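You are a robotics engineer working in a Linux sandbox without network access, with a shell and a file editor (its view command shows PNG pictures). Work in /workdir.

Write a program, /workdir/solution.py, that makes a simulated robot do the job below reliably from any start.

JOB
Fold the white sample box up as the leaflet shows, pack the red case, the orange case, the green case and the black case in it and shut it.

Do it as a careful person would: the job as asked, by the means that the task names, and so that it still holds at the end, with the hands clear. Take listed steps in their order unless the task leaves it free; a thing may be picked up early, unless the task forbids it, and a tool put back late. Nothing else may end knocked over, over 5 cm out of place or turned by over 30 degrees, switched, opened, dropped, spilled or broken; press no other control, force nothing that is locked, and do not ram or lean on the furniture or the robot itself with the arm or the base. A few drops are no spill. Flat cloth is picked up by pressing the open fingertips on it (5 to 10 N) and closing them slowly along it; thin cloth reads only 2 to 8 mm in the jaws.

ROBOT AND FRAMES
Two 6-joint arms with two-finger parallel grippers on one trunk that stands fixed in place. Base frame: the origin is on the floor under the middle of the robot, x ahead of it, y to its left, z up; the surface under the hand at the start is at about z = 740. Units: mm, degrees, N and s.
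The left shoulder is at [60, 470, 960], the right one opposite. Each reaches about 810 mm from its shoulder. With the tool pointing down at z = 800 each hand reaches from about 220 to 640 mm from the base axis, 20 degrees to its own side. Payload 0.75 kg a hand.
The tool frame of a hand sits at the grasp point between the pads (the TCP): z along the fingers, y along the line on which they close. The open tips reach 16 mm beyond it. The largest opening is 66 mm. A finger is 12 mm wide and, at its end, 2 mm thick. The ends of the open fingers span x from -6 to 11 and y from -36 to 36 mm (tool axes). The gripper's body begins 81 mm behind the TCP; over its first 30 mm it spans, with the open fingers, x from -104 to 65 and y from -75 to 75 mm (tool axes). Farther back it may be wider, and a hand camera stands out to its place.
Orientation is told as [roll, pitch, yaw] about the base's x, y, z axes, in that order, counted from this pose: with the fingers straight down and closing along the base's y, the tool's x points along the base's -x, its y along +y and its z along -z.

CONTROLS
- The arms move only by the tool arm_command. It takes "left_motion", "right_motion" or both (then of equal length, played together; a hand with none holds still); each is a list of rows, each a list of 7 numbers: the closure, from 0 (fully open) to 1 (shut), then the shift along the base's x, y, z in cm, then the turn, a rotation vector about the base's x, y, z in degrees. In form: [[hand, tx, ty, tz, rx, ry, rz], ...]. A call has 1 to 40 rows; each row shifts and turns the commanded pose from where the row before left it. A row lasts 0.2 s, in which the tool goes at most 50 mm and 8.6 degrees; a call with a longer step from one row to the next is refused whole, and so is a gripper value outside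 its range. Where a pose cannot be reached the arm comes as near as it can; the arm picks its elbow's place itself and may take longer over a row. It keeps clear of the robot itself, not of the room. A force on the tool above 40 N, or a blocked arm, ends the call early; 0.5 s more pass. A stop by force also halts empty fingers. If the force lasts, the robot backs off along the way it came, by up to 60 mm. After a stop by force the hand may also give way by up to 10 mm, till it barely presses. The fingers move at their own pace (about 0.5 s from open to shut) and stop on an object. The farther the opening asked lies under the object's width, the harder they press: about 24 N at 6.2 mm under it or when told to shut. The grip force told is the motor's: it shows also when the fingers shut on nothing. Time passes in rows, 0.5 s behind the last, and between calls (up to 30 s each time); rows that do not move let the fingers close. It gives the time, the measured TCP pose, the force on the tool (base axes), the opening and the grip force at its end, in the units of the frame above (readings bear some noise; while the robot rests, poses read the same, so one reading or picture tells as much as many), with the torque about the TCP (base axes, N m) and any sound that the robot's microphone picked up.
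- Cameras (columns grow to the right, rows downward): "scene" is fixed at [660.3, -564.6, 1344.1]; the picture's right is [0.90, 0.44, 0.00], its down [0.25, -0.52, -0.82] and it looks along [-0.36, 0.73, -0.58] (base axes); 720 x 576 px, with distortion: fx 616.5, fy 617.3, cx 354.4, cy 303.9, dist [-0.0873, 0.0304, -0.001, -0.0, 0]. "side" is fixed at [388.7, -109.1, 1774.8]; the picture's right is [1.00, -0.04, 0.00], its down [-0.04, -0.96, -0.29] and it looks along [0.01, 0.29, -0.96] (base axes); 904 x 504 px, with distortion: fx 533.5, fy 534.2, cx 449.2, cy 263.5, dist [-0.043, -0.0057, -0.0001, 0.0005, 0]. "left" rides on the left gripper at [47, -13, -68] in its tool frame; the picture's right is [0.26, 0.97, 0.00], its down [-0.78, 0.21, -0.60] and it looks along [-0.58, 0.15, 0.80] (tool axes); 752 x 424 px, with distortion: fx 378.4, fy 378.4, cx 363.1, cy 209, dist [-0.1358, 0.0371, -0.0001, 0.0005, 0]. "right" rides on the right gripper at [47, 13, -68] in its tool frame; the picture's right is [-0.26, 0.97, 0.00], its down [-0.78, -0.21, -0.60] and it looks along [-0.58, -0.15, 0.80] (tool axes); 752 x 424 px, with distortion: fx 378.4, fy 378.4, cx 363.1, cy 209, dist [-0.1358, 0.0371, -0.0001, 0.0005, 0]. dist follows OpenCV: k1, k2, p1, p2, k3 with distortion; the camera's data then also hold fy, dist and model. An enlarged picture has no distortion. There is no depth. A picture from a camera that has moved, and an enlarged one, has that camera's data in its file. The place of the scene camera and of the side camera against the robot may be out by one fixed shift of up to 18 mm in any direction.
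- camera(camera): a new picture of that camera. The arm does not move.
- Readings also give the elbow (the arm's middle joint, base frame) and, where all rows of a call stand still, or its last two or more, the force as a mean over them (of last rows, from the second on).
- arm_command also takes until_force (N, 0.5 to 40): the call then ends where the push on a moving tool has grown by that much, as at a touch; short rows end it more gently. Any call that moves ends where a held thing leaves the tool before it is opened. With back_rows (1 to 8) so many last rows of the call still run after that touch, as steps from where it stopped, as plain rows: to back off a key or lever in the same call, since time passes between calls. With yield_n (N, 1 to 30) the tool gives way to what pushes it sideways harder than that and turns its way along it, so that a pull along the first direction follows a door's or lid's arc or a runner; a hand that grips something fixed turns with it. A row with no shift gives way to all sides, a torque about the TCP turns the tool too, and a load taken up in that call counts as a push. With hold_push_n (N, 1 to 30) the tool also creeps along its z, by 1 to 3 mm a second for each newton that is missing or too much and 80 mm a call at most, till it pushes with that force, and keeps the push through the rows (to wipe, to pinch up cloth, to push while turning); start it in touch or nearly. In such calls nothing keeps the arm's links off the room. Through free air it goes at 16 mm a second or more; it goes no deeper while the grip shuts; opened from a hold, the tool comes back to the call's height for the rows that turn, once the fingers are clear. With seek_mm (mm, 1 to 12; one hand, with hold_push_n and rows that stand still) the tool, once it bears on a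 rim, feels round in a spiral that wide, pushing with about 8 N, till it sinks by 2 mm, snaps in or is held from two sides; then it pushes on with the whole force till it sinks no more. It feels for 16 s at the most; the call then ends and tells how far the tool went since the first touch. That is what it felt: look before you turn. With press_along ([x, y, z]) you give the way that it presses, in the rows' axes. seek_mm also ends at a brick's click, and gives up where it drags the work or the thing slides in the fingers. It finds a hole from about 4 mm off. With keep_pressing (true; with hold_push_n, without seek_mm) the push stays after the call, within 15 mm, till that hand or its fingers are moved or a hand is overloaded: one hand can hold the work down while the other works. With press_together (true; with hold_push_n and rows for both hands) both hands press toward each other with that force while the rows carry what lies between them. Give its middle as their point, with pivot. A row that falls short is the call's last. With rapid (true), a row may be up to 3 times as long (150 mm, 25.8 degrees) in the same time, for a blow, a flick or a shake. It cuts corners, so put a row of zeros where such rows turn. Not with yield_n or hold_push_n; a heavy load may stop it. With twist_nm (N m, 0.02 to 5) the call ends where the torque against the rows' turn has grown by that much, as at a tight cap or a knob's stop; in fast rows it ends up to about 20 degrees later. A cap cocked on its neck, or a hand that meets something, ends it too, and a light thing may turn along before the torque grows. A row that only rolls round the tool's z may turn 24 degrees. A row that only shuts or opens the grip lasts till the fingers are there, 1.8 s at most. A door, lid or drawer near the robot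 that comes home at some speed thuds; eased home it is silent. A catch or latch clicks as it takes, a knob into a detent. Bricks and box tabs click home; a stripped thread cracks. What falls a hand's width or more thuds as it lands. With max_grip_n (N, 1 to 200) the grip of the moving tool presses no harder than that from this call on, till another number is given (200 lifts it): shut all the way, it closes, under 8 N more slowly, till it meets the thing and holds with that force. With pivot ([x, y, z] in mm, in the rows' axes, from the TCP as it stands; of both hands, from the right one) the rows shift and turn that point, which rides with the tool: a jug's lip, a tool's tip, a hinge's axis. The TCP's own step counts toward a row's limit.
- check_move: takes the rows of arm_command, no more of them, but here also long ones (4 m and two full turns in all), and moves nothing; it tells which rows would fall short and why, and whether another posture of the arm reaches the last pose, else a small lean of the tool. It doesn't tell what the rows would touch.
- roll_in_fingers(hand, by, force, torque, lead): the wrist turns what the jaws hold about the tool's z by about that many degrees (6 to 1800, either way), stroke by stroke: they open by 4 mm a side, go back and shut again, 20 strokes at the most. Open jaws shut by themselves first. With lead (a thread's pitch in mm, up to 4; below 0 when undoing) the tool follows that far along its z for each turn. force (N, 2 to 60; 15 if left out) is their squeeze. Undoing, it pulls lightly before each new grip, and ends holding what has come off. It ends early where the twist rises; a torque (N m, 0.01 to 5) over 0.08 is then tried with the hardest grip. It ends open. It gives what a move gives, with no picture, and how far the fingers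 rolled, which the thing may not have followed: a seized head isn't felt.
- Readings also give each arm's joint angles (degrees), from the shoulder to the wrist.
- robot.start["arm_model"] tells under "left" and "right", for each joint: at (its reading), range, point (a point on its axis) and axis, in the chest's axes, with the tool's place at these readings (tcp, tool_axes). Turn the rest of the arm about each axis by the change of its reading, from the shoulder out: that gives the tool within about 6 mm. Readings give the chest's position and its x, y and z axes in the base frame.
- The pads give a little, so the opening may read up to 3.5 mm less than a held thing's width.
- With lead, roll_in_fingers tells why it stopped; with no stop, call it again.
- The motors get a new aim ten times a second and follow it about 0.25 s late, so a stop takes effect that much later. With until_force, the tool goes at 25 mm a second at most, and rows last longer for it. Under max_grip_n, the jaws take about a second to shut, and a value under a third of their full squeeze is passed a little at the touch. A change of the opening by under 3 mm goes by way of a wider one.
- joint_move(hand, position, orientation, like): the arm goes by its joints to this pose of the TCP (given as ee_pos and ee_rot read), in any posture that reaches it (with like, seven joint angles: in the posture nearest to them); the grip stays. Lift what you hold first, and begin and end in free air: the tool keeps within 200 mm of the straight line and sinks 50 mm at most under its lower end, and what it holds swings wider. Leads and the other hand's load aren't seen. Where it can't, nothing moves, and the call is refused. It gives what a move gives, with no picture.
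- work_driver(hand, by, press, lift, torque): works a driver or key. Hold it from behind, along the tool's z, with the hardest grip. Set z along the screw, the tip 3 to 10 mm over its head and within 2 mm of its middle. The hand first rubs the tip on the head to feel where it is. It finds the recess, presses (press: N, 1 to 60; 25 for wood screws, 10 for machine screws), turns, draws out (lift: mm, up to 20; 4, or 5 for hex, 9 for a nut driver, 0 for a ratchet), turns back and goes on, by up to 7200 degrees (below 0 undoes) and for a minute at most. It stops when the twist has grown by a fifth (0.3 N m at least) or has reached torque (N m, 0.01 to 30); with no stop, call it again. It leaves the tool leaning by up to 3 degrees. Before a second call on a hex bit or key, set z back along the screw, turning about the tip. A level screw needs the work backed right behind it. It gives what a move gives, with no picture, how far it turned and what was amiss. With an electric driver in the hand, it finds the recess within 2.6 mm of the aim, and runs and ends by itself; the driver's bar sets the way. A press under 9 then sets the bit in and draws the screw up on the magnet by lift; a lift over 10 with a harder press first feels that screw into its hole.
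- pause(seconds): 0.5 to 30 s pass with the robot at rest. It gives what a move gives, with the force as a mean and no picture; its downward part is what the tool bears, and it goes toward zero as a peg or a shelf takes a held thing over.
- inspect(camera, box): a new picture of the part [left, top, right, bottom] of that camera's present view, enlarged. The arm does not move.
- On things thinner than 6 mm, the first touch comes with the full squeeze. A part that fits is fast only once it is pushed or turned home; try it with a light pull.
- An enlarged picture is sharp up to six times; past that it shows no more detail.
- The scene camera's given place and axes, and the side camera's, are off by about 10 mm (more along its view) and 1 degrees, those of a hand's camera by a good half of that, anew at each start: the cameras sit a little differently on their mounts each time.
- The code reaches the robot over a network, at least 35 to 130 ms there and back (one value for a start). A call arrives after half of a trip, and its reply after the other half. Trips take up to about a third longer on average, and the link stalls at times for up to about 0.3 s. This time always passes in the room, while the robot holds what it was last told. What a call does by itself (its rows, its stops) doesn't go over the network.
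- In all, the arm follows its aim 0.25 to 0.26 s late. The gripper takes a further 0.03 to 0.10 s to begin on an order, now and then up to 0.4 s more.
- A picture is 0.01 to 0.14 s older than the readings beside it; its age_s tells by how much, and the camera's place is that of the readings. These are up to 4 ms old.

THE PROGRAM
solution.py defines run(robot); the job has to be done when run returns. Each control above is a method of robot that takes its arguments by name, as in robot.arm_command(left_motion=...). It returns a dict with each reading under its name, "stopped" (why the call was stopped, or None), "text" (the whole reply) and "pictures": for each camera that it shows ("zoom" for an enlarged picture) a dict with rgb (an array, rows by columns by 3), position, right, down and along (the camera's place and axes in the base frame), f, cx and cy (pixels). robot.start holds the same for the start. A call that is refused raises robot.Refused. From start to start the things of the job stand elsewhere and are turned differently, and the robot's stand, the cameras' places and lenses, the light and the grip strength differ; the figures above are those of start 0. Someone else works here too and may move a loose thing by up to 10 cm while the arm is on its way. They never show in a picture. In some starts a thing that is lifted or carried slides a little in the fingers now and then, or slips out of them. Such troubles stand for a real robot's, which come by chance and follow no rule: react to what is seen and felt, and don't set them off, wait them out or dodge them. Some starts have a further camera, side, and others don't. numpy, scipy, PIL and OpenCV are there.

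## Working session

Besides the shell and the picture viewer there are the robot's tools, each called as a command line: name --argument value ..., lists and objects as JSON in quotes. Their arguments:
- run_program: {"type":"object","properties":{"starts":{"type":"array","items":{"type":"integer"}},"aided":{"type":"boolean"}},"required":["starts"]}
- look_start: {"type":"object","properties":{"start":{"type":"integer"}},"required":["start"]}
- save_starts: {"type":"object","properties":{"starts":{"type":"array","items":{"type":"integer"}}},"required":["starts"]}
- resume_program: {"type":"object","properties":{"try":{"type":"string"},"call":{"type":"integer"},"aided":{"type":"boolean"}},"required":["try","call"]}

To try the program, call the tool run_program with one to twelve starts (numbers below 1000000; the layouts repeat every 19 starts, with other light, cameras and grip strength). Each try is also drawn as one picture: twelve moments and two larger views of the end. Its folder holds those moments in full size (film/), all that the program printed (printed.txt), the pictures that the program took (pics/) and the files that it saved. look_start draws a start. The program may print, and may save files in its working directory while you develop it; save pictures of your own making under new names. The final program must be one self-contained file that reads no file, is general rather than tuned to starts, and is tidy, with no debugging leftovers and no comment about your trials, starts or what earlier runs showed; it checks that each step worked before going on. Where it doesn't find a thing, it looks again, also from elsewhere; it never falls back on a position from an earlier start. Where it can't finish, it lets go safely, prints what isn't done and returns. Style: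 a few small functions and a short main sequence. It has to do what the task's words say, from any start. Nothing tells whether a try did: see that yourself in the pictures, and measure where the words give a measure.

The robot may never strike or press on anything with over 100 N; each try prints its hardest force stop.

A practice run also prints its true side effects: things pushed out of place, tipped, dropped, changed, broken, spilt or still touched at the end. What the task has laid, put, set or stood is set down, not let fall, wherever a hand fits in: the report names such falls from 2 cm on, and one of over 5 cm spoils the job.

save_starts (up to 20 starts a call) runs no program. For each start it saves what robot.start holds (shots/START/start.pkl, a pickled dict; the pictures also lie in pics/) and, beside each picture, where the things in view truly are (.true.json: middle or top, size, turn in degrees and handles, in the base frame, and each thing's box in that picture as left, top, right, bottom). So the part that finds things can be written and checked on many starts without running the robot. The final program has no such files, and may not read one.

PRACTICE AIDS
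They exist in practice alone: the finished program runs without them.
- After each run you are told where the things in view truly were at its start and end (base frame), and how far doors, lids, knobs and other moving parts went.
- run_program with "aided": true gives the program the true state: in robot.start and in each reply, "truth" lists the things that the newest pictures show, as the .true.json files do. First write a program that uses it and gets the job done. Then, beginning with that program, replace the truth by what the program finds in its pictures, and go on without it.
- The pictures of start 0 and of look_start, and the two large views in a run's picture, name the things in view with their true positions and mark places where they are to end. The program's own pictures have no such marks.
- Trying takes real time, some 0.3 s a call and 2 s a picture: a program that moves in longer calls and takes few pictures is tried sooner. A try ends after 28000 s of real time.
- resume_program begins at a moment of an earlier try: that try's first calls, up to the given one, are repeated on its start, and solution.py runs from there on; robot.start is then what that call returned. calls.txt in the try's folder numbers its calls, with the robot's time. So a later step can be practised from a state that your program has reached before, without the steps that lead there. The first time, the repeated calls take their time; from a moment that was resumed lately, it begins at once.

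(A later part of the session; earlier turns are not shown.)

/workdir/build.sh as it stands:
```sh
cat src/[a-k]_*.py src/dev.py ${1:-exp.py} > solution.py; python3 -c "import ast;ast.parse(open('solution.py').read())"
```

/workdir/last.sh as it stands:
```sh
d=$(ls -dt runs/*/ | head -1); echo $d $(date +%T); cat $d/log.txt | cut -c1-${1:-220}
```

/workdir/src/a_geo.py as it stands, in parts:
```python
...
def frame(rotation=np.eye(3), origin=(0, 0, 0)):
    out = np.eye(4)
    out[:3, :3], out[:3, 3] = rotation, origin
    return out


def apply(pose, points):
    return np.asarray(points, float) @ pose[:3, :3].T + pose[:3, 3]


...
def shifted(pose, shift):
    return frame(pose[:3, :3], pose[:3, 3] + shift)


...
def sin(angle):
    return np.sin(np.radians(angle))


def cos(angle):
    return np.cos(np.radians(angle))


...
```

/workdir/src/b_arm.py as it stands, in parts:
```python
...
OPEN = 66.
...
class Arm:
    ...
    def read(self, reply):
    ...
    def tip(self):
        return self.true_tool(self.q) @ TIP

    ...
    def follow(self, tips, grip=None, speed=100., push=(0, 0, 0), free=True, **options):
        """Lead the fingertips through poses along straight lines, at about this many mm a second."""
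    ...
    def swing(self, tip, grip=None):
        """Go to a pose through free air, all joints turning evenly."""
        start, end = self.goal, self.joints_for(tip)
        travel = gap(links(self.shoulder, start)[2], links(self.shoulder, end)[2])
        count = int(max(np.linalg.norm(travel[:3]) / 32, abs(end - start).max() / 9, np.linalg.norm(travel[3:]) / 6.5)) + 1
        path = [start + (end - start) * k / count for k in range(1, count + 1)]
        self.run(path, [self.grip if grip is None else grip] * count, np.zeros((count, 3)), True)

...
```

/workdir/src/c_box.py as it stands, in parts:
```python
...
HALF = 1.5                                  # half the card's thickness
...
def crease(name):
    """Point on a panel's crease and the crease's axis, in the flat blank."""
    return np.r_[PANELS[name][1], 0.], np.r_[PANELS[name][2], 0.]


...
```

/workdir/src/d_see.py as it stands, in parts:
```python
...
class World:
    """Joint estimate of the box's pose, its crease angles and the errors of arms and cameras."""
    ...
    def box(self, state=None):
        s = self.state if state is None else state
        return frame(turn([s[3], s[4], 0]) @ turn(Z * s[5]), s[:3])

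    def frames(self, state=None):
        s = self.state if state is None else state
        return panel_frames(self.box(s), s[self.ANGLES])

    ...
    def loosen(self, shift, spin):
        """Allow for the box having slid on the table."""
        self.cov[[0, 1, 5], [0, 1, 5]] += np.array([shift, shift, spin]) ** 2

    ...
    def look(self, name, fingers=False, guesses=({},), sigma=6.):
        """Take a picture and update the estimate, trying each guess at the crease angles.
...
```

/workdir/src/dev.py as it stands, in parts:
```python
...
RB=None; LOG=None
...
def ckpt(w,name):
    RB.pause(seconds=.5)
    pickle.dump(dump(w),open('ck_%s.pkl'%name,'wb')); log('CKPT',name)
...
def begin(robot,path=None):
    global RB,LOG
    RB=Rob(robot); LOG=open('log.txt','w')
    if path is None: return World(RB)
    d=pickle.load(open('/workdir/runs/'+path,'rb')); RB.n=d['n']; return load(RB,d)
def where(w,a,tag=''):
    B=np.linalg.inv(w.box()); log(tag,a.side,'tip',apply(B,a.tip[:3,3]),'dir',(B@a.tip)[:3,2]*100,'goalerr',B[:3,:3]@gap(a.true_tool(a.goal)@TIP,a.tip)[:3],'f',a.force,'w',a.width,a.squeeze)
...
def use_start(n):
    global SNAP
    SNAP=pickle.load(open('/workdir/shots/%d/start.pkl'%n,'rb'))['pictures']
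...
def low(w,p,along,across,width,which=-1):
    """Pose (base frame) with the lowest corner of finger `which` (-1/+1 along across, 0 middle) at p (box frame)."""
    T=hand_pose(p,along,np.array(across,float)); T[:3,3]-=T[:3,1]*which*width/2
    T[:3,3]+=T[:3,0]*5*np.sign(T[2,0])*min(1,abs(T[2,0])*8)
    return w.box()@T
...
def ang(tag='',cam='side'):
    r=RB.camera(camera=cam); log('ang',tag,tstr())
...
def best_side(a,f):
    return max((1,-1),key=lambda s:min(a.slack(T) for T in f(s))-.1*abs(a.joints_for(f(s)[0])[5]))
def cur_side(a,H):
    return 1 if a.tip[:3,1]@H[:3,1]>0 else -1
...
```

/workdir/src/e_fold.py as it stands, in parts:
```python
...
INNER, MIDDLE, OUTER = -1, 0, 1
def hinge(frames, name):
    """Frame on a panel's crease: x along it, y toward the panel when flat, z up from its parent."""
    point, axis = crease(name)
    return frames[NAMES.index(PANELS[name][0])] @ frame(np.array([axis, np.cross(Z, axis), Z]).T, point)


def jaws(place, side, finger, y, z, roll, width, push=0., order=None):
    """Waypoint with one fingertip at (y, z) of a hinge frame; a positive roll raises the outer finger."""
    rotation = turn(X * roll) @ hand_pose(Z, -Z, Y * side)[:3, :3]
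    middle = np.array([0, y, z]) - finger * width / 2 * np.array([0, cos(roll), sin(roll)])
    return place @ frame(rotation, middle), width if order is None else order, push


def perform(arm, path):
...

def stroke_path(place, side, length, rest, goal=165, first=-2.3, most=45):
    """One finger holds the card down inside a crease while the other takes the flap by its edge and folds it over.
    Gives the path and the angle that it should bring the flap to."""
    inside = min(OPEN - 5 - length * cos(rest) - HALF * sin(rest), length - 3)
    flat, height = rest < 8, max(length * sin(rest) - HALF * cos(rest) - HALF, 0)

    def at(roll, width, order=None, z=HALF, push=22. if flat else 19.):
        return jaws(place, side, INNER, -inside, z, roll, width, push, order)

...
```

```bash
cd /workdir; sh last.sh
```

```text
runs/034_start18/ 18:47:01
[12 20s] closed left tip [102.9  -1.    0. ] dir [ -3.6   0.2 -99.9] goalerr [ 0.6 -1.  -0.4] f [-1.6  0.1 19.3] w 52.2 12.2
[13 24s] peak left tip [96.7 -0.7 13.3] dir [ 49.6   0.6 -86.8] goalerr [-2.  -0.7 -1.7] f [ 3.2 -2.1 19.5] w 46.8 0.0
[14 24s] ang side+ planned 45 T(404 214 741 y31 t0) s+=11
[17 26s] look left 0.89/128 [403.4 215.1  31.5] s+=10 | T(403 214 741 y31 t0) s+=11
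[21 34s] closed left tip [101.3  -1.3   1.2] dir [   0.5   -0.1 -100. ] goalerr [ 3.  -1.3 -0.3] f [ 7.   2.  17.6] w 59.3 0.0
[22 38s] peak left tip [89.  -0.2 19.6] dir [ 70.3   1.1 -71.1] goalerr [ 2.7 -0.2 -0.4] f [ 7.6 -0.6 18.9] w 49.8 0.1
[23 38s] ang side+ planned 70 T(405 215 741 y32 t0) s+=11
[26 41s] look left 0.91/132 [401.7 217.2  31.8] s+=11 | T(403 216 742 y32 t0) s+=11
[30 48s] closed left tip [99.3  0.4  0.6] dir [  -0.6    0.3 -100. ] goalerr [ 1.1  0.4 -0.9] f [12.5 -2.4 19.1] w 62.4 7.0
[31 52s] peak left tip [87.3  0.9 19.5] dir [ 70.6   1.9 -70.8] goalerr [ 1.1  0.9 -0.4] f [-1.   3.5 23.4] w 50.9 0.1
[32 52s] ang side+ planned 70 T(402 215 741 y32 t0) s+=53
[35 55s] look left 0.91/133 [400.6 217.6  31.8] s+=29 | T(402 216 742 y32 t0) s+=30
[39 61s] closed left tip [94.1 -1.   0.9] dir [  -0.1   -0.4 -100. ] goalerr [ 0.2 -1.  -0.6] f [15.1 -4.  17.4] w 60.5 2.2
[40 65s] peak left tip [78.5 -0.3 15.4] dir [ 70.    1.4 -71.4] goalerr [ 0.2 -0.3 -0.7] f [ 4.1 -0.6 20.2] w 39.1 0.1
[41 65s] ang side+ planned 98 T(403 216 741 y32 t0) s+=101
[44 68s] look left 0.90/129 [401.  217.7  32. ] s+=49 | T(402 217 741 y32 t0) s+=49
[48 75s] closed left tip [85.5 -0.1  0.6] dir [  -0.6   -0.  -100. ] goalerr [ 0.5 -0.1 -0.9] f [ 8.7  0.7 21.7] w 58.9 0.0
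[49 82s] peak left tip [64.6  1.5  7.6] dir [ 47.1   0.7 -88.2] goalerr [4.4 1.5 3.3] f [ 2.2 -0.9 26.2] w 12.9 8.4
[50 82s] ang side+ planned 165 T(399 216 741 y31 t0) s+=145 fe+=-17 be+=-17
[53 86s] look left 0.63/131 [397.1 217.2  31.6] s+=78 | T(398 216 741 y31 t0) s+=79 fe+=-3 be+=-3
[57 92s] closed left tip [76.1 -0.2  0.8] dir [  -0.2    0.2 -100. ] goalerr [ 3.2 -0.2 -0.7] f [12.6 -0.2 22. ] w 50.9 0.1
[58 99s] peak left tip [56.6  2.4 10. ] dir [ 47.2   1.2 -88.1] goalerr [3.1 2.4 4.9] f [-2.2  2.2 29.7] w 18.4 8.2
[59 99s] ang side+ planned 165 T(399 217 741 y31 t0) s+=149 fe+=-28 be+=-28
[62 102s] look left 0.59/144 [398.  219.5  31.4] s+=84 | T(399 218 741 y31 t0) s+=84 fe+=-10 be+=-10
[66 109s] closed left tip [-103.    -1.2   -0.2] dir [  4.3   0.3 -99.9] goalerr [-0.7 -1.2 -0.7] f [ 2.7 -2.1 17.1] w 52.3 11.8
[67 113s] peak left tip [-98.6  -0.2  13.5] dir [-48.   -0.3 -87.7] goalerr [ 0.1 -0.2 -1.5] f [-10.7   2.2  19.7] w 49.7 3.4
[68 113s] ang side- planned 45 T(397 217 741 y31 t0) s+=84 s-=40 F=1
[71 116s] look left 0.87/152 [398.2 217.4  31.1] s+=84 s-=11 | T(398 217 741 y31 t0) s+=84 s-=14 fe+=-10 F=1
[75 123s] closed left tip [-99.8   0.3  -0.1] dir [   0.9    0.4 -100. ] goalerr [-1.5  0.3 -1.5] f [-1.9 -3.8 15.5] w 59.5 0.0
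[76 127s] peak left tip [-88.8   2.9  18.2] dir [-69.6   1.  -71.8] goalerr [-2.6  2.9 -1.7] f [-12.6   0.5  21.5] w 49.7 0.1
[77 127s] ang side- planned 70 T(395 217 741 y31 t0) s+=84 s-=14 fe+=-10 F=1
[80 130s] look left 0.85/164 [396.  219.5  30.9] s+=84 s-=12 | T(396 217 741 y31 t0) s+=84 s-=14 fe+=-10 F=1
[84 137s] closed left tip [-99.    1.7  -0.7] dir [   0.8    0.2 -100. ] goalerr [-1.   1.7 -2.2] f [-1.1 -4.7 14.1] w 60.0 0.4
[85 142s] peak left tip [-87.5   3.5  18.7] dir [-69.9   0.9 -71.5] goalerr [-1.7  3.5 -1. ] f [-11.4   2.3  23.3] w 51.6 0.0
[86 142s] ang side- planned 72 T(394 218 741 y30 t0) s+=84 s-=16 be+=-10
[89 144s] look left 0.90/168 [394.  219.6  30.6] s+=84 s-=16 | T(395 217 742 y30 t0) s+=84 s-=16 fe+=-10
[93 152s] closed left tip [-98.7   3.1  -1. ] dir [   0.9    0.9 -100. ] goalerr [-1.2  3.1 -2.5] f [-0.6 -4.  16. ] w 59.8 0.1
[94 156s]    !! stopped in row 19 (left hand): the held thing left the tool; the commanded pose is now the measured one
[95 157s] peak left tip [-88.4   4.8  16.6] dir [-69.1   1.6 -72.3] goalerr [-3.5  4.8 -2.7] f [-15.4   1.7  27.9] w 45.9 0.1
[96 157s] ang side- planned 76 T(406 229 741 y32 t0) s+=84 s-=24
[97 158s]    !! stops so far: 1, the hardest at 43 N
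stopped in row 1 (left hand): the force on the tool passed its limit at 43 N (the readings are from after the stop); the commanded pose is now the measured one
[97 158s] ecent call last):
  File "solution.py", line 729, in run
    try: main(robot)
         ~~~~^^^^^^^
  File "solution.py", line 779, in main
    fold(w,a,'side+',42.8,80); fold(w,a,'side-',42.8,80)
                               ~~~~^^^^^^^^^^^^^^^^^^^^^
  File "solution.py", line 775, in fold
    where(w,a,'peak'); ang('%s planned %.0f'%(name,reach)); perform(a,P[5:])
                                                            ~~~~~~~^^^^^^^^^
  File "solution.py", line 620, in perform
    arm.follow(poses, widths, speed, -np.outer(pushes, Z), free=speed >= 100)
    ~~~~~~~~~~^^^^^^^^^^^^^^^^^^^^^^^^^^^^^^^^^^^^^^^^^^^^^^^^^^^^^^^^^^^^^^^
  File "solution.py", line 249, in follow
    self.run(path, grips, pushes, free and not np.any(pushes), **options)
    ~~~~~~~~^^^^^^^^^^^^^^^^^^^^^^^^^^^^^^^^^^^^^^^^^^^^^^^^^^^^^^^^^^^^^
  File "solution.py", line 256, in run
    row = self.send(rows, **options)
  File "solution.py", line 231, in send
    raise Failed(f'the {self.side} arm was {stop}')
<run_path>.Failed: the left arm was stopped in row 1 (left hand): the force on the tool passed its limit at 43 N (the readings are from after the stop); the commanded pose is now the measured one
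```

```bash
cd /workdir; python3 - <<'E'
s=open('src/e_fold.py').read()
s=s[:s.index('def stroke_path')]
s+='''def stroke_steps(length, rest, inside, goal):
    """Angle of the flap, roll of the hand and opening while the inner finger stays this far inside the crease."""
    height, steps = max(length * sin(rest) - HALF * cos(rest) - HALF, 0), []
    for roll in np.linspace(0, 45, 10):
        lead = np.degrees(np.arcsin(min((height + inside * sin(roll)) / length, sin(72))))
        recess = .1 * (length * sin(lead) - inside * sin(roll))
        steps.append((roll + lead, roll, length * cos(lead) + inside * cos(roll) + HALF * sin(lead) - recess))
    if steps[-1][0] > 107 and inside > .65 * length:
        for angle in np.arange(129, 175, 5):
            roll = min(45, 45 + (140 - angle) * .7)
            steps.append((angle, roll, (HALF + inside * sin(angle) + HALF * cos(angle)) / sin(angle - roll)))
    return [step for step in steps if step[0] <= goal]


def stroke(arm, place, side, length, rest, goal, first=-2.3):
    """One finger holds the card down inside a crease while the other takes the flap by its edge and folds it over.
    Gives the angle that the flap should have reached."""
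    inside = min(OPEN - 5 - length * cos(rest) - HALF * sin(rest), length - 3)
    first, width = first if rest < 6 else -.5, stroke_steps(length, rest, inside, goal)[0][2]

    def at(roll, width, order=None, z=HALF, push=20., drag=0.):
        return jaws(place, side, INNER, -inside - drag, z, roll, width, push, order)

    perform(arm, [(0, [at(first, OPEN, z=60, push=0)]), (100, [at(first, OPEN, z=9, push=0)]),
                  (40, [at(first, OPEN, z=1, push=0), at(first, OPEN, z=1)])])
    if rest < 60:
        for extra in (7, 11):
            perform(arm, [(40, [at(first, width - extra + 4, width - extra)])])
            if arm.squeeze > 5 or rest > 35:
                break
        where(W,arm,'closed')
        if arm.squeeze > 3:
            held = apply(np.linalg.inv(place), arm.tip[:3, 3])[1] - arm.width / 2
            inside -= width - arm.width - .5
            place = place @ frame(origin=Y * (held + inside))
    steps = stroke_steps(length, rest, inside, goal)
    preload = np.interp([angle - roll for angle, roll, _ in steps], [40, 65], [1, 0]) * (4 + np.arange(len(steps)) * .4) + 2
    perform(arm, [(60, [at(roll, width, min(width - load, arm.grip), drag=.4 * k)
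                        for k, ((_, roll, width), load) in enumerate(zip(steps, preload))])])
    where(W,arm,'peak'); ang('planned %.0f d=%.0f'%(steps[-1][0],inside))
    (angle, roll, width), inside = steps[-1], inside + .4 * len(steps)
    perform(arm, [(50, [at(roll, w) for w in np.arange(width + 8, OPEN, 8)] + [at(roll, OPEN, z=4, push=0)]),
                  (100, [at(min(roll, 25), OPEN, z=60, push=0)])])
    return angle
'''
open('src/e_fold.py','w').write(s)
s=open('src/dev.py').read()
s=s.replace("    global RB,LOG\n","    global RB,LOG,W\n").replace("    if path is None: return World(RB)\n","    if path is None: W=World(RB); return W\n").replace("RB.n=d['n']; return load(RB,d)","RB.n=d['n']; W=load(RB,d); return W")
open('src/dev.py','w').write(s)
E
cat > exp.py <<'E'
def fold(w,a,name,L,want,goal=150):
    for k in range(6):
        rest=w.angle(name)
        if rest>want: break
        H=hinge(w.frames(),name); s=best_side(a,lambda s:[jaws(H,s,0,0,10,r,30)[0] for r in (0,45)]) if k==0 else cur_side(a,H)
        reach=stroke(a,H,s,L,rest,goal)
        w.loosen(4,1); g=max(.56*(reach-10),reach-65); w.look('left',guesses=[{name:x} for x in np.linspace(rest,g+5,int((g+5-rest)/12)+2)])
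def main(robot):
    w=begin(robot,'013_start18/ck_cal.pkl'); use_start(18); a=w.arms['left']
    T=low(w,[0,0,30],-Z,X if (w.box()[:3,0]@a.tip[:3,1]>0) else -X,0,0); a.swing(shifted(T,Z*20),0); a.follow([T]); where(w,a,'before')
    try: a.follow([shifted(T,-Z*28),shifted(T,-Z*28)],speed=40,push=[Z*0,-Z*60])
    except Failed: where(w,a,'stopped')
    a.follow([shifted(T,Z*20)],free=False); a.follow([T],free=False); where(w,a,'after')
    w.loosen(2,1); w.look('left')
    fold(w,a,'side+',42.8,78); fold(w,a,'side-',42.8,78)
    ckpt(w,'a')
E
sh build.sh
```

```text
(no output)
```

resume_program --try "013_start18" --call 8 --aided true

```text
start 18: the program ran to its end; ended at 121 s after 65 calls; force stops 2, the hardest at 43 N; side effects: sample box is still touched; picture: runs/035_start18/film.png
truly, at the start (base frame, mm): white sample box middle [404.0, 214.0, 741.0], turned 31.0 degrees; case middle [617.0, 96.0, 748.0], turned -80.0 degrees; white sample box inside top [403.0, 216.0, 743.0], turned 31.0 degrees; case middle [542.0, -77.0, 748.0], turned 33.0 degrees; case middle [657.0, -128.0, 748.0], turned 2.0 degrees; case middle [413.0, -58.0, 748.0], turned -4.0 degrees; white sample box left side middle [311.0, 158.0, 741.0], turned to 0.0 degrees (shut 90.0, open 0.0); white sample box front wall middle [451.0, 137.0, 741.0], turned to -0.0 degrees (shut 90.0, open 0.0); white sample box left front ear middle [360.0, 79.0, 741.0], turned to -0.0 degrees (shut 90.0, open 0.0); white sample box wall top middle [464.0, 116.0, 741.0], turned to -0.0 degrees (shut 90.0, open 0.0); white sample box back wall middle [356.0, 292.0, 741.0], turned to -0.0 degrees (shut 90.0, open 0.0); white sample box left back ear middle [265.0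, 235.0, 741.0], turned to 0.0 degrees (shut 90.0, open 0.0); white sample box inner wall middle [477.0, 95.0, 741.0], turned to 0.0 degrees (shut 90.0, open 0.0); white sample box right side middle [496.0, 271.0, 741.0], turned to 0.0 degrees (shut 90.0, open 0.0); white sample box right front ear middle [544.0, 191.0, 741.0], turned to -0.0 degrees (shut 90.0, open 0.0); white sample box right back ear middle [449.0, 347.0, 741.0], turned to 0.0 degrees (shut 90.0, open 0.0)
truly, at the end (base frame, mm): white sample box middle [360.0, 193.0, 741.0], turned 33.0 degrees; case middle [617.0, 96.0, 748.0], turned -80.0 degrees; white sample box inside top [359.0, 194.0, 743.0], turned 33.0 degrees; case middle [542.0, -77.0, 748.0], turned 33.0 degrees; case middle [657.0, -128.0, 748.0], turned 2.0 degrees; case middle [413.0, -58.0, 748.0], turned -4.0 degrees; white sample box left side middle [270.0, 133.0, 742.0], turned to 0.4 degrees (shut 90.0, open 0.0); white sample box left back ear middle [220.0, 209.0, 742.0], turned to 0.3 degrees (shut 90.0, open 0.0); white sample box left front ear middle [321.0, 56.0, 742.0], turned to 0.2 degrees (shut 90.0, open 0.0); white sample box back wall middle [310.0, 268.0, 742.0], turned to 0.1 degrees (shut 90.0, open 0.0); white sample box front wall middle [410.0, 117.0, 742.0], turned to 0.2 degrees (shut 90.0, open 0.0); white sample box wall top middle [424.0, 96.0, 742.0], turned to -0.1 degrees (shut 90.0, open 0.0); white sample box inner wall middle [437.0, 76.0, 742.0], turned to -0.0 degrees (shut 90.0, open 0.0); white sample box left lid wing middle [179.0, 288.0, 742.0], turned to -0.0 degrees (shut 90.0, open 0.0); white sample box right side middle [437.0, 244.0, 762.0], turned to 73.6 degrees (shut 90.0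, open 0.0); white sample box lid middle [263.0, 340.0, 742.0], turned to -0.2 degrees (shut 90.0, open 0.0)
truly, parts that move: white sample box left side turns from 90 (shut) to 0 (open) degrees: 0 at the start, 0 to 0.5 on the way, 0.4 at the end; white sample box front wall turns from 90 (shut) to 0 (open) degrees: -0 at the start, -0 to 0.7 on the way, 0.2 at the end; white sample box left front ear turns from 90 (shut) to 0 (open) degrees: -0 at the start, -0 to 0.2 on the way, 0.2 at the end; white sample box wall top turns from 90 (shut) to 0 (open) degrees: -0 at the start, -0.1 to -0 on the way, -0.1 at the end; white sample box back wall turns from 90 (shut) to 0 (open) degrees: -0 at the start, -0 to 0.2 on the way, 0.1 at the end; white sample box left back ear turns from 90 (shut) to 0 (open) degrees: 0 at the start, 0 to 0.3 on the way, 0.3 at the end; white sample box inner wall turns from 90 (shut) to 0 (open) degrees: 0 at the start, 0 to 0 on the way, -0 at the end; white sample box right side turns from 90 (shut) to 0 (open) degrees: 0 at the start, 0 to 145.5 on the way, 73.6 at the end
```

```bash
cd /workdir; sh last.sh
```

```text
runs/035_start18/ 18:52:51
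[10 17s] before left tip [ 4.7  1.5 28.5] dir [   0.9    0.7 -100. ] goalerr [ 4.7  1.5 -1.5] f [-3.6  2.2  4. ] w 0.1 23.8
[11 20s]    !! stops so far: 1, the hardest at 43 N
stopped in row 12 (left hand): the force on the tool passed its limit at 43 N (the readings are from after the stop); the commanded pose is now the measured one
[11 20s] stopped left tip [5.2 0.7 1.8] dir [   2.    -0.2 -100. ] goalerr [0. 0. 0.] f [-0.8  1.4  0.3] w 0.1 0.1
[12 21s]    !! stops so far: 1, the hardest at 43 N
[13 22s]    !! stops so far: 1, the hardest at 43 N
[13 22s] after left tip [-2.8 -2.8 28.1] dir [   0.    -0.2 -100. ] goalerr [-2.8 -2.8 -1.9] f [-0.4  1.9  3.4] w 0.1 0.2
[14 22s] look left 0.87/39 [404.8 217.   31.7]  | T(405 215 741 y32 t0) 
[15 24s]    !! stops so far: 1, the hardest at 43 N
[16 25s]    !! stops so far: 1, the hardest at 43 N
[17 27s]    !! stops so far: 1, the hardest at 43 N
[18 28s]    !! stops so far: 1, the hardest at 43 N
[18 28s] closed left tip [101.    1.6   0.4] dir [ -3.5   0.6 -99.9] goalerr [3.7 1.6 0. ] f [16.4 -1.  20.8] w 59.6 15.0
[19 33s]    !! stops so far: 1, the hardest at 43 N
[19 33s] peak left tip [90.8  3.4 18.9] dir [ 70.5   1.8 -70.9] goalerr [ 4.2  3.4 -1.6] f [ 9.1 -0.7 18. ] w 46.5 0.1
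[20 33s] ang planned 62 d=17 T(401 214 741 y32 t0) s+=8
[21 34s]    !! stops so far: 1, the hardest at 43 N
[22 36s]    !! stops so far: 1, the hardest at 43 N
[23 36s] look left 0.90/130 [400.1 214.6  31.6] s+=8 | T(401 214 742 y32 t0) s+=8
[24 39s]    !! stops so far: 1, the hardest at 43 N
[25 40s]    !! stops so far: 1, the hardest at 43 N
[26 42s]    !! stops so far: 1, the hardest at 43 N
[27 43s]    !! stops so far: 1, the hardest at 43 N
[27 43s] closed left tip [99.7  0.3  1.2] dir [  -0.6   -0.5 -100. ] goalerr [ 2.6  0.3 -0.1] f [15.9 -1.8 21.9] w 59.9 18.0
[28 48s]    !! stops so far: 1, the hardest at 43 N
[28 48s] peak left tip [87.8  2.7 18.2] dir [ 70.3   1.5 -71.1] goalerr [ 3.   2.7 -1.9] f [10.6 -0.1 19. ] w 44.9 0.1
[29 48s] ang planned 66 d=18 T(395 211 741 y32 t0) s+=13
[30 50s]    !! stops so far: 1, the hardest at 43 N
[31 51s]    !! stops so far: 1, the hardest at 43 N
[32 51s] look left 0.90/133 [393.7 211.8  32.1] s+=12 | T(394 211 741 y32 t0) s+=13
[33 54s]    !! stops so far: 1, the hardest at 43 N
[34 55s]    !! stops so far: 1, the hardest at 43 N
[35 57s]    !! stops so far: 1, the hardest at 43 N
[36 58s]    !! stops so far: 1, the hardest at 43 N
[36 58s] closed left tip [100.1   0.1   1. ] dir [  -0.6   -0.5 -100. ] goalerr [ 3.5  0.1 -0.2] f [14.9 -1.7 21.4] w 58.4 14.6
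[37 63s]    !! stops so far: 1, the hardest at 43 N
stopped in row 19 (left hand): the held thing left the tool; the commanded pose is now the measured one
[38 64s]    !! stops so far: 1, the hardest at 43 N
[38 64s] peak left tip [86.8  2.2 16.3] dir [ 69.5   1.2 -71.9] goalerr [ 1.6  2.2 -3.2] f [ 6.9 -4.9 22.7] w 40.8 0.1
[39 64s] ang planned 70 d=17 T(381 203 741 y33 t0) s+=24
[40 65s]    !! stops so far: 1, the hardest at 43 N
[41 67s]    !! stops so far: 1, the hardest at 43 N
[42 67s] look left 0.90/126 [377.3 206.1  33. ] s+=24 | T(378 204 741 y33 t0) s+=24
[43 70s]    !! stops so far: 1, the hardest at 43 N
[44 71s]    !! stops so far: 1, the hardest at 43 N
[45 73s]    !! stops so far: 1, the hardest at 43 N
[46 74s]    !! stops so far: 1, the hardest at 43 N
[46 74s] closed left tip [95.8  1.7  0.9] dir [  -1.5   -0.7 -100. ] goalerr [ 1.7  1.7 -0.4] f [11.2 -0.7 24.6] w 58.8 14.4
[47 79s]    !! stops so far: 1, the hardest at 43 N
[47 79s] peak left tip [80.4  3.1 14.7] dir [ 69.5   1.  -71.9] goalerr [ 1.5  3.1 -2.9] f [ 7.8 -0.8 19.6] w 35.9 0.1
[48 79s] ang planned 87 d=20 T(369 196 741 y33 t0) s+=36
[49 81s]    !! stops so far: 1, the hardest at 43 N
[50 82s]    !! stops so far: 1, the hardest at 43 N
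[51 82s] look left 0.91/130 [367.  198.3  33.1] s+=36 | T(368 196 742 y33 t0) s+=36
[52 86s]    !! stops so far: 1, the hardest at 43 N
[53 87s]    !! stops so far: 1, the hardest at 43 N
[54 88s]    !! stops so far: 1, the hardest at 43 N
[55 89s]    !! stops so far: 1, the hardest at 43 N
[55 89s] closed left tip [90.7 -0.9  0.4] dir [  -1.8   -1.1 -100. ] goalerr [ 0.8 -0.9 -0.8] f [13.4 -3.9 21. ] w 54.5 2.1
[56 94s]    !! stops so far: 1, the hardest at 43 N
[56 94s] peak left tip [72.1  0.1 12.7] dir [ 69.8   0.2 -71.6] goalerr [ 3.1  0.1 -0.2] f [ 8.   2.1 20.6] w 29.8 0.0
[57 94s] ang planned 114 d=25 T(368 196 741 y33 t0) s+=116
[58 96s]    !! stops so far: 1, the hardest at 43 N
[59 98s]    !! stops so far: 1, the hardest at 43 N
[60 98s] look left 0.84/129 [365.1 198.8  33.2] s+=60 | T(366 196 741 y33 t0) s+=59
[61 101s]    !! stops so far: 1, the hardest at 43 N
[62 102s]    !! stops so far: 1, the hardest at 43 N
[63 104s]    !! stops so far: 1, the hardest at 43 N
[64 105s]    !! stops so far: 1, the hardest at 43 N
[64 105s] closed left tip [76.9 -1.1  0.6] dir [  -1.5   -0.4 -100. ] goalerr [-0.6 -1.1 -0.6] f [ 6.6  0.  22.9] w 53.2 0.0
[65 111s]    !! stops so far: 1, the hardest at 43 N
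[65 111s] peak left tip [54.5  3.2  9. ] dir [ 62.9   1.6 -77.7] goalerr [3.4 3.2 0.9] f [ 0.4  4.8 25.5] w 20.9 5.5
[66 111s] ang planned 149 d=38 T(362 196 741 y34 t0) s+=146 fe+=-24 be+=-24
[67 113s]    !! stops so far: 1, the hardest at 43 N
[68 114s]    !! stops so far: 1, the hardest at 43 N
[69 114s] look left 0.59/139 [359.8 196.6  33.7] s+=73 | T(361 194 741 y34 t0) s+=74 fe+=-6 be+=-6
[70 117s]    !! stops so far: 1, the hardest at 43 N
[71 118s]    !! stops so far: 1, the hardest at 43 N
[72 120s]    !! stops so far: 1, the hardest at 43 N
[73 121s]    !! stops so far: 2, the hardest at 43 N
stopped in row 1 (left hand): the force on the tool passed its limit at 40 N (the readings are from after the stop); the commanded pose is now the measured one
[73 121s] in(robot)
         ~~~~^^^^^^^
  File "solution.py", line 791, in main
    fold(w,a,'side+',42.8,78); fold(w,a,'side-',42.8,78)
                               ~~~~^^^^^^^^^^^^^^^^^^^^^
  File "solution.py", line 782, in fold
    reach=stroke(a,H,s,L,rest,goal)
  File "solution.py", line 652, in stroke
    perform(arm, [(40, [at(first, width - extra + 4, width - extra)])])
    ~~~~~~~^^^^^^^^^^^^^^^^^^^^^^^^^^^^^^^^^^^^^^^^^^^^^^^^^^^^^^^^^^^^
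  File "solution.py", line 620, in perform
    arm.follow(poses, widths, speed, -np.outer(pushes, Z), free=speed >= 100)
    ~~~~~~~~~~^^^^^^^^^^^^^^^^^^^^^^^^^^^^^^^^^^^^^^^^^^^^^^^^^^^^^^^^^^^^^^^
  File "solution.py", line 249, in follow
    self.run(path, grips, pushes, free and not np.any(pushes), **options)
    ~~~~~~~~^^^^^^^^^^^^^^^^^^^^^^^^^^^^^^^^^^^^^^^^^^^^^^^^^^^^^^^^^^^^^
  File "solution.py", line 256, in run
    row = self.send(rows, **options)
  File "solution.py", line 231, in send
    raise Failed(f'the {self.side} arm was {stop}')
<run_path>.Failed: the left arm was stopped in row 1 (left hand): the force on the tool passed its limit at 40 N (the readings are from after the stop); the commanded pose is now the measured one
```

```bash
cd /workdir; sed -i "s/extra=r\['text'\].split('chest axes')\[-1\].split('\\\\n',1)\[1:\] /extra=[' '.join(l for l in r['text'].split('chest axes')[-1].split('\\\\n')[1:] if not l.startswith('stops so far'))]/" src/dev.py; grep -n "extra=" src/dev.py | head -2
cat > exp.py <<'E'
def main(robot):
    w=begin(robot,'013_start18/ck_cal.pkl'); use_start(18); a=w.arms['left']
    name='side+'; H=hinge(w.frames(),name); s=best_side(a,lambda s:[jaws(H,s,0,0,10,r,30)[0] for r in (0,45)])
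    at=lambda d,roll,wd,order=None,z=1.5,push=22: jaws(H,s,INNER,-d,z,roll,wd,push,order)
    perform(a,[(0,[at(18.2,-2,66,z=40,push=0)])]); r0=-2.3
    perform(a,[(100,[at(18.2,r0,66,z=8,push=0)]),(40,[at(18.2,r0,66,z=1,push=0),at(18.2,r0,66,z=1)])])
    for d,ro,wd,o in ((17,r0,59,54),(17,5,59,54),(17,5,59,50.5),(14,12,56,50.5),(14,20,55,50.5),(14,20,55,47),(11,28,52,47),(11,28,52,40),(6,36,46,40),(6,45,45,40)):
        perform(a,[(60,[at(d,ro,wd,o)])]); where(w,a,'%d %d'%(ro,o)); ang()
E
sh build.sh
```

```text
13:                extra=[' '.join(l for l in r['text'].split('chest axes')[-1].split('\n')[1:] if not l.startswith('stops so far'))]
43:    return dict(n=RB.n,state=w.state.copy(),cov=w.cov.copy(),arms={k:{a:b for a,b in v.__dict__.items() if a not in('robot','errors')} for k,v in w.arms.items()},extra={a:b for a,b in w.__dict__.items() if a not in ('robot','state','cov','arms')})
```

resume_program --try "013_start18" --call 8 --aided true

```text
start 18: the program ran to its end; ended at 35 s after 23 calls; force stops 0; side effects: sample box is still touched; picture: runs/036_start18/film.png
truly, at the start (base frame, mm): white sample box middle [404.0, 214.0, 741.0], turned 31.0 degrees; case middle [617.0, 96.0, 748.0], turned -80.0 degrees; white sample box inside top [403.0, 216.0, 743.0], turned 31.0 degrees; case middle [542.0, -77.0, 748.0], turned 33.0 degrees; case middle [657.0, -128.0, 748.0], turned 2.0 degrees; case middle [413.0, -58.0, 748.0], turned -4.0 degrees; white sample box left side middle [311.0, 158.0, 741.0], turned to 0.0 degrees (shut 90.0, open 0.0); white sample box front wall middle [451.0, 137.0, 741.0], turned to -0.0 degrees (shut 90.0, open 0.0); white sample box left front ear middle [360.0, 79.0, 741.0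], turned to -0.0 degrees (shut 90.0, open 0.0); white sample box wall top middle [464.0, 116.0, 741.0], turned to -0.0 degrees (shut 90.0, open 0.0); white sample box back wall middle [356.0, 292.0, 741.0], turned to -0.0 degrees (shut 90.0, open 0.0); white sample box left back ear middle [265.0, 235.0, 741.0], turned to 0.0 degrees (shut 90.0, open 0.0); white sample box inner wall middle [477.0, 95.0, 741.0], turned to 0.0 degrees (shut 90.0, open 0.0); white sample box right side middle [496.0, 271.0, 741.0], turned to 0.0 degrees (shut 90.0, open 0.0); white sample box right front ear middle [544.0, 191.0, 741.0], turned to -0.0 degrees (shut 90.0, open 0.0); white sample box right back ear middle [449.0, 347.0, 741.0], turned to 0.0 degrees (shut 90.0, open 0.0)
truly, at the end (base frame, mm): white sample box middle [410.0, 215.0, 741.0], turned 32.0 degrees; case middle [617.0, 96.0, 748.0], turned -80.0 degrees; white sample box inside top [409.0, 217.0, 743.0], turned 32.0 degrees; case middle [542.0, -77.0, 748.0], turned 33.0 degrees; case middle [657.0, -128.0, 748.0], turned 2.0 degrees; case middle [413.0, -58.0, 748.0], turned -4.0 degrees; white sample box right side middle [502.0, 272.0, 741.0], turned to 0.1 degrees (shut 90.0, open 0.0); white sample box right front ear middle [550.0, 193.0, 742.0], turned to 0.0 degrees (shut 90.0, open 0.0); white sample box right back ear middle [454.0, 349.0, 742.0], turned to 0.3 degrees (shut 90.0, open 0.0); white sample box front wall middle [457.0, 138.0, 742.0], turned to 0.1 degrees (shut 90.0, open 0.0); white sample box back wall middle [362.0, 293.0, 741.0], turned to 0.1 degrees (shut 90.0, open 0.0); white sample box wall top middle [470.0, 117.0, 742.0], turned to -0.0 degrees (shut 90.0, open 0.0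); white sample box inner wall middle [483.0, 96.0, 742.0], turned to -0.0 degrees (shut 90.0, open 0.0); white sample box left side middle [318.0, 159.0, 742.0], turned to 0.0 degrees (shut 90.0, open 0.0); white sample box right lid wing middle [399.0, 419.0, 742.0], turned to 0.1 degrees (shut 90.0, open 0.0); white sample box lid middle [317.0, 365.0, 742.0], turned to -0.0 degrees (shut 90.0, open 0.0)
truly, parts that move: white sample box left side turns from 90 (shut) to 0 (open) degrees: 0 at the start, 0 to 0 on the way, 0 at the end; white sample box front wall turns from 90 (shut) to 0 (open) degrees: -0 at the start, -0 to 0.1 on the way, 0.1 at the end; white sample box left front ear turns from 90 (shut) to 0 (open) degrees: -0 at the start, -0 to -0 on the way, -0 at the end; white sample box wall top turns from 90 (shut) to 0 (open) degrees: -0 at the start, -0 to -0 on the way, -0 at the end; white sample box back wall turns from 90 (shut) to 0 (open) degrees: -0 at the start, -0 to 0.2 on the way, 0.1 at the end; white sample box left back ear turns from 90 (shut) to 0 (open) degrees: 0 at the start, 0 to 0 on the way, 0 at the end; white sample box inner wall turns from 90 (shut) to 0 (open) degrees: 0 at the start, 0 to 0 on the way, -0 at the end; white sample box right side turns from 90 (shut) to 0 (open) degrees: 0 at the start, 0 to 10.7 on the way, 0.1 at the end
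```

```bash
cd /workdir; sh last.sh
```

```text
runs/036_start18/ 18:56:01
[12 20s] -2 54 left tip [102.   -0.8   0.1] dir [ -3.4  -0.  -99.9] goalerr [ 3.  -0.8 -0.2] f [12.1  0.5 21.7] w 56.7 8.8
[13 20s] ang  T(405 215 741 y31 t0) 
[14 21s] 5 54 left tip [101.7  -0.9   3.5] dir [  9.2   0.5 -99.6] goalerr [ 2.8 -0.9 -0.5] f [ 9.5 -2.6 23.3] w 56.3 8.1
[15 21s] ang  T(405 215 741 y31 t0) s+=10
[16 26s] 5 50 left tip [101.6  -0.8   3.9] dir [ 10.    0.1 -99.5] goalerr [ 2.7 -0.8 -0.2] f [ 7.9 -2.3 20. ] w 55.6 17.1
[17 26s] ang  T(405 215 741 y31 t0) s+=11
[18 28s] 12 50 left tip [99.1 -1.   6.5] dir [ 20.4   0.4 -97.9] goalerr [-0.8 -1.  -0.9] f [ 7.8 -3.8 21.6] w 50.1 0.2
[19 28s] ang  T(406 215 741 y32 t0) 
[20 29s] 20 50 left tip [97.8 -1.2 10.1] dir [ 33.9   0.8 -94.1] goalerr [-0.5 -1.2 -0.8] f [ 6.2 -4.  21.5] w 49.2 0.1
[21 29s] ang  T(406 215 741 y32 t0) 
[22 30s] 20 47 left tip [96.9 -0.8  9.5] dir [ 34.4   0.8 -93.9] goalerr [-1.4 -0.8 -1.4] f [ 3.  -2.2 21.5] w 45.6 0.1
[23 30s] ang  T(407 215 741 y32 t0) 
[24 32s] 28 47 left tip [95.3 -0.9 12.2] dir [ 46.5   0.7 -88.5] goalerr [-3.1 -0.9 -1.5] f [ 1.7 -3.5 23.3] w 45.3 0.1
[25 32s] ang  T(407 215 741 y32 t0) 
[26 32s] 28 40 left tip [94.4 -1.1 10.8] dir [ 46.5   0.8 -88.5] goalerr [-4.1 -1.1 -2.9] f [-2.   0.9 21.1] w 39.4 0.1
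[27 32s] ang  T(408 216 741 y32 t0) 
[28 34s] 36 40 left tip [93.3 -1.5 13.1] dir [ 57.8   0.6 -81.6] goalerr [-5.9 -1.5 -1.9] f [-3.3 -0.8 22.3] w 39.1 0.0
[29 34s] ang  T(410 216 741 y32 t0) 
[30 35s] 45 40 left tip [91.5 -1.4 15.4] dir [ 69.3   0.7 -72.1] goalerr [-4.9 -1.4 -2. ] f [-2.2 -2.5 21.3] w 38.7 0.0
[31 35s] ang  T(410 215 741 y32 t0) 
```

```bash
cd /workdir; python3 - <<'E'
s=open('src/e_fold.py').read()
s=s[:s.index('def stroke(arm')]
s+='''def stroke(arm, place, side, length, rest, goal, first=-2.7):
    """One finger holds the card down inside a crease while the other takes the flap by its edge and folds it over.
    Gives the angle that the flap should have reached."""
    inside = min(OPEN - 5 - length * cos(rest) - HALF * sin(rest), length - 3)
    first, width = min(first + rest / 4, -.5), stroke_steps(length, rest, inside, goal)[0][2]

    def at(roll, width, order=None, z=HALF, push=20.):
        return jaws(place, side, INNER, -inside, z, roll, width, push, order)

    perform(arm, [(0, [at(first, OPEN, z=60, push=0)]), (100, [at(first, OPEN, z=9, push=0)]),
                  (40, [at(first, OPEN, z=1, push=0), at(first, OPEN, z=1, push=16)])])
    if rest < 35:
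        for extra in (5, 8.5, 12):
            perform(arm, [(40, [at(first, width + 4 - extra / 2, width - extra, push=16)])])
            if arm.squeeze > 4:
                break
        where(W,arm,'closed')
        held = apply(np.linalg.inv(place), arm.tip[:3, 3])[1] - arm.width / 2
        inside -= width - arm.width - .3
        place = place @ frame(origin=Y * (held + inside))
    steps = stroke_steps(length, rest, inside, goal if rest > 5 else min(goal, 42))
    preload = np.interp([angle - roll for angle, roll, _ in steps], [30, 60], [4, 2])
    points = [at(roll, width, min(width - load, arm.grip), push=22 if rest < 5 else 20)
              for (_, roll, width), load in zip(steps, preload)]
    perform(arm, [(60, [at(first, steps[0][2], arm.grip)] + points)])
    where(W,arm,'peak'); ang('planned %.0f d=%.0f'%(steps[-1][0],inside))
    angle, roll, width = steps[-1]
    perform(arm, [(50, [at(roll, w) for w in np.arange(width + 8, OPEN, 8)] + [at(roll, OPEN, z=4, push=0)]),
                  (100, [at(min(roll, 25), OPEN, z=60, push=0)])])
    return angle
'''
open('src/e_fold.py','w').write(s)
E
cat > exp.py <<'E'
def fold(w,a,name,L,want,goal=150):
    for k in range(7):
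        rest=w.angle(name)
        if rest>want: break
        H=hinge(w.frames(),name); s=best_side(a,lambda s:[jaws(H,s,0,0,10,r,30)[0] for r in (0,45)]) if k==0 else cur_side(a,H)
        try: reach=stroke(a,H,s,L,rest,goal)
        except Failed: reach=goal; a.follow([shifted(a.tip,Z*50)],OPEN,free=False)
        w.loosen(4,1); g=max(.56*(reach-10),reach-65); w.look('left',guesses=[{name:x} for x in np.linspace(rest,g+5,int((g+5-rest)/12)+2)])
def main(robot):
    w=begin(robot,'013_start18/ck_cal.pkl'); use_start(18); a=w.arms['left']
    fold(w,a,'side+',42.8,77); fold(w,a,'side-',42.8,77)
    ckpt(w,'a')
E
sh build.sh
```

```text
(no output)
```

resume_program --try "013_start18" --call 8 --aided true

```text
start 18: the program ran to its end; ended at 200 s after 120 calls; force stops 3, the hardest at 45 N; side effects: none; picture: runs/037_start18/film.png
truly, at the start (base frame, mm): white sample box middle [404.0, 214.0, 741.0], turned 31.0 degrees; case middle [617.0, 96.0, 748.0], turned -80.0 degrees; white sample box inside top [403.0, 216.0, 743.0], turned 31.0 degrees; case middle [542.0, -77.0, 748.0], turned 33.0 degrees; case middle [657.0, -128.0, 748.0], turned 2.0 degrees; case middle [413.0, -58.0, 748.0], turned -4.0 degrees; white sample box left side middle [311.0, 158.0, 741.0], turned to 0.0 degrees (shut 90.0, open 0.0); white sample box front wall middle [451.0, 137.0, 741.0], turned to -0.0 degrees (shut 90.0, open 0.0); white sample box left front ear middle [360.0, 79.0, 741.0], turned to -0.0 degrees (shut 90.0, open 0.0); white sample box wall top middle [464.0, 116.0, 741.0], turned to -0.0 degrees (shut 90.0, open 0.0); white sample box back wall middle [356.0, 292.0, 741.0], turned to -0.0 degrees (shut 90.0, open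 0.0); white sample box left back ear middle [265.0, 235.0, 741.0], turned to 0.0 degrees (shut 90.0, open 0.0); white sample box inner wall middle [477.0, 95.0, 741.0], turned to 0.0 degrees (shut 90.0, open 0.0); white sample box right side middle [496.0, 271.0, 741.0], turned to 0.0 degrees (shut 90.0, open 0.0); white sample box right front ear middle [544.0, 191.0, 741.0], turned to -0.0 degrees (shut 90.0, open 0.0); white sample box right back ear middle [449.0, 347.0, 741.0], turned to 0.0 degrees (shut 90.0, open 0.0)
truly, at the end (base frame, mm): white sample box middle [363.0, 198.0, 741.0], turned 27.0 degrees; case middle [617.0, 96.0, 748.0], turned -80.0 degrees; white sample box inside top [362.0, 200.0, 743.0], turned 27.0 degrees; case middle [542.0, -77.0, 748.0], turned 33.0 degrees; case middle [657.0, -128.0, 748.0], turned 2.0 degrees; case middle [413.0, -58.0, 748.0], turned -4.0 degrees; white sample box left side middle [267.0, 149.0, 742.0], turned to 0.2 degrees (shut 90.0, open 0.0); white sample box left front ear middle [309.0, 67.0, 742.0], turned to 0.4 degrees (shut 90.0, open 0.0); white sample box left back ear middle [226.0, 230.0, 742.0], turned to 0.7 degrees (shut 90.0, open 0.0); white sample box front wall middle [404.0, 118.0, 742.0], turned to 0.1 degrees (shut 90.0, open 0.0); white sample box back wall middle [321.0, 279.0, 742.0], turned to 0.0 degrees (shut 90.0, open 0.0); white sample box wall top middle [416.0, 96.0, 742.0], turned to -0.1 degrees (shut 90.0, open 0.0); white sample box inner wall middle [427.0, 74.0, 742.0], turned to -0.0 degrees (shut 90.0, open 0.0); white sample box right side middle [443.0, 239.0, 763.0], turned to 81.4 degrees (shut 90.0, open 0.0); white sample box left lid wing middle [194.0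, 313.0, 742.0], turned to 0.1 degrees (shut 90.0, open 0.0); white sample box right back ear middle [405.0, 321.0, 762.0], turned to -7.4 degrees (shut 90.0, open 0.0)
truly, parts that move: white sample box left side turns from 90 (shut) to 0 (open) degrees: 0 at the start, 0 to 0.6 on the way, 0.2 at the end; white sample box front wall turns from 90 (shut) to 0 (open) degrees: -0 at the start, -0 to 0.6 on the way, 0.1 at the end; white sample box left front ear turns from 90 (shut) to 0 (open) degrees: -0 at the start, -0 to 0.5 on the way, 0.4 at the end; white sample box wall top turns from 90 (shut) to 0 (open) degrees: -0 at the start, -0.1 to -0 on the way, -0.1 at the end; white sample box back wall turns from 90 (shut) to 0 (open) degrees: -0 at the start, -0 to 0.3 on the way, 0 at the end; white sample box left back ear turns from 90 (shut) to 0 (open) degrees: 0 at the start, 0 to 0.7 on the way, 0.7 at the end; white sample box inner wall turns from 90 (shut) to 0 (open) degrees: 0 at the start, 0 to 0 on the way, -0 at the end; white sample box right side turns from 90 (shut) to 0 (open) degrees: 0 at the start, 0 to 145.5 on the way, 81.4 at the end
```

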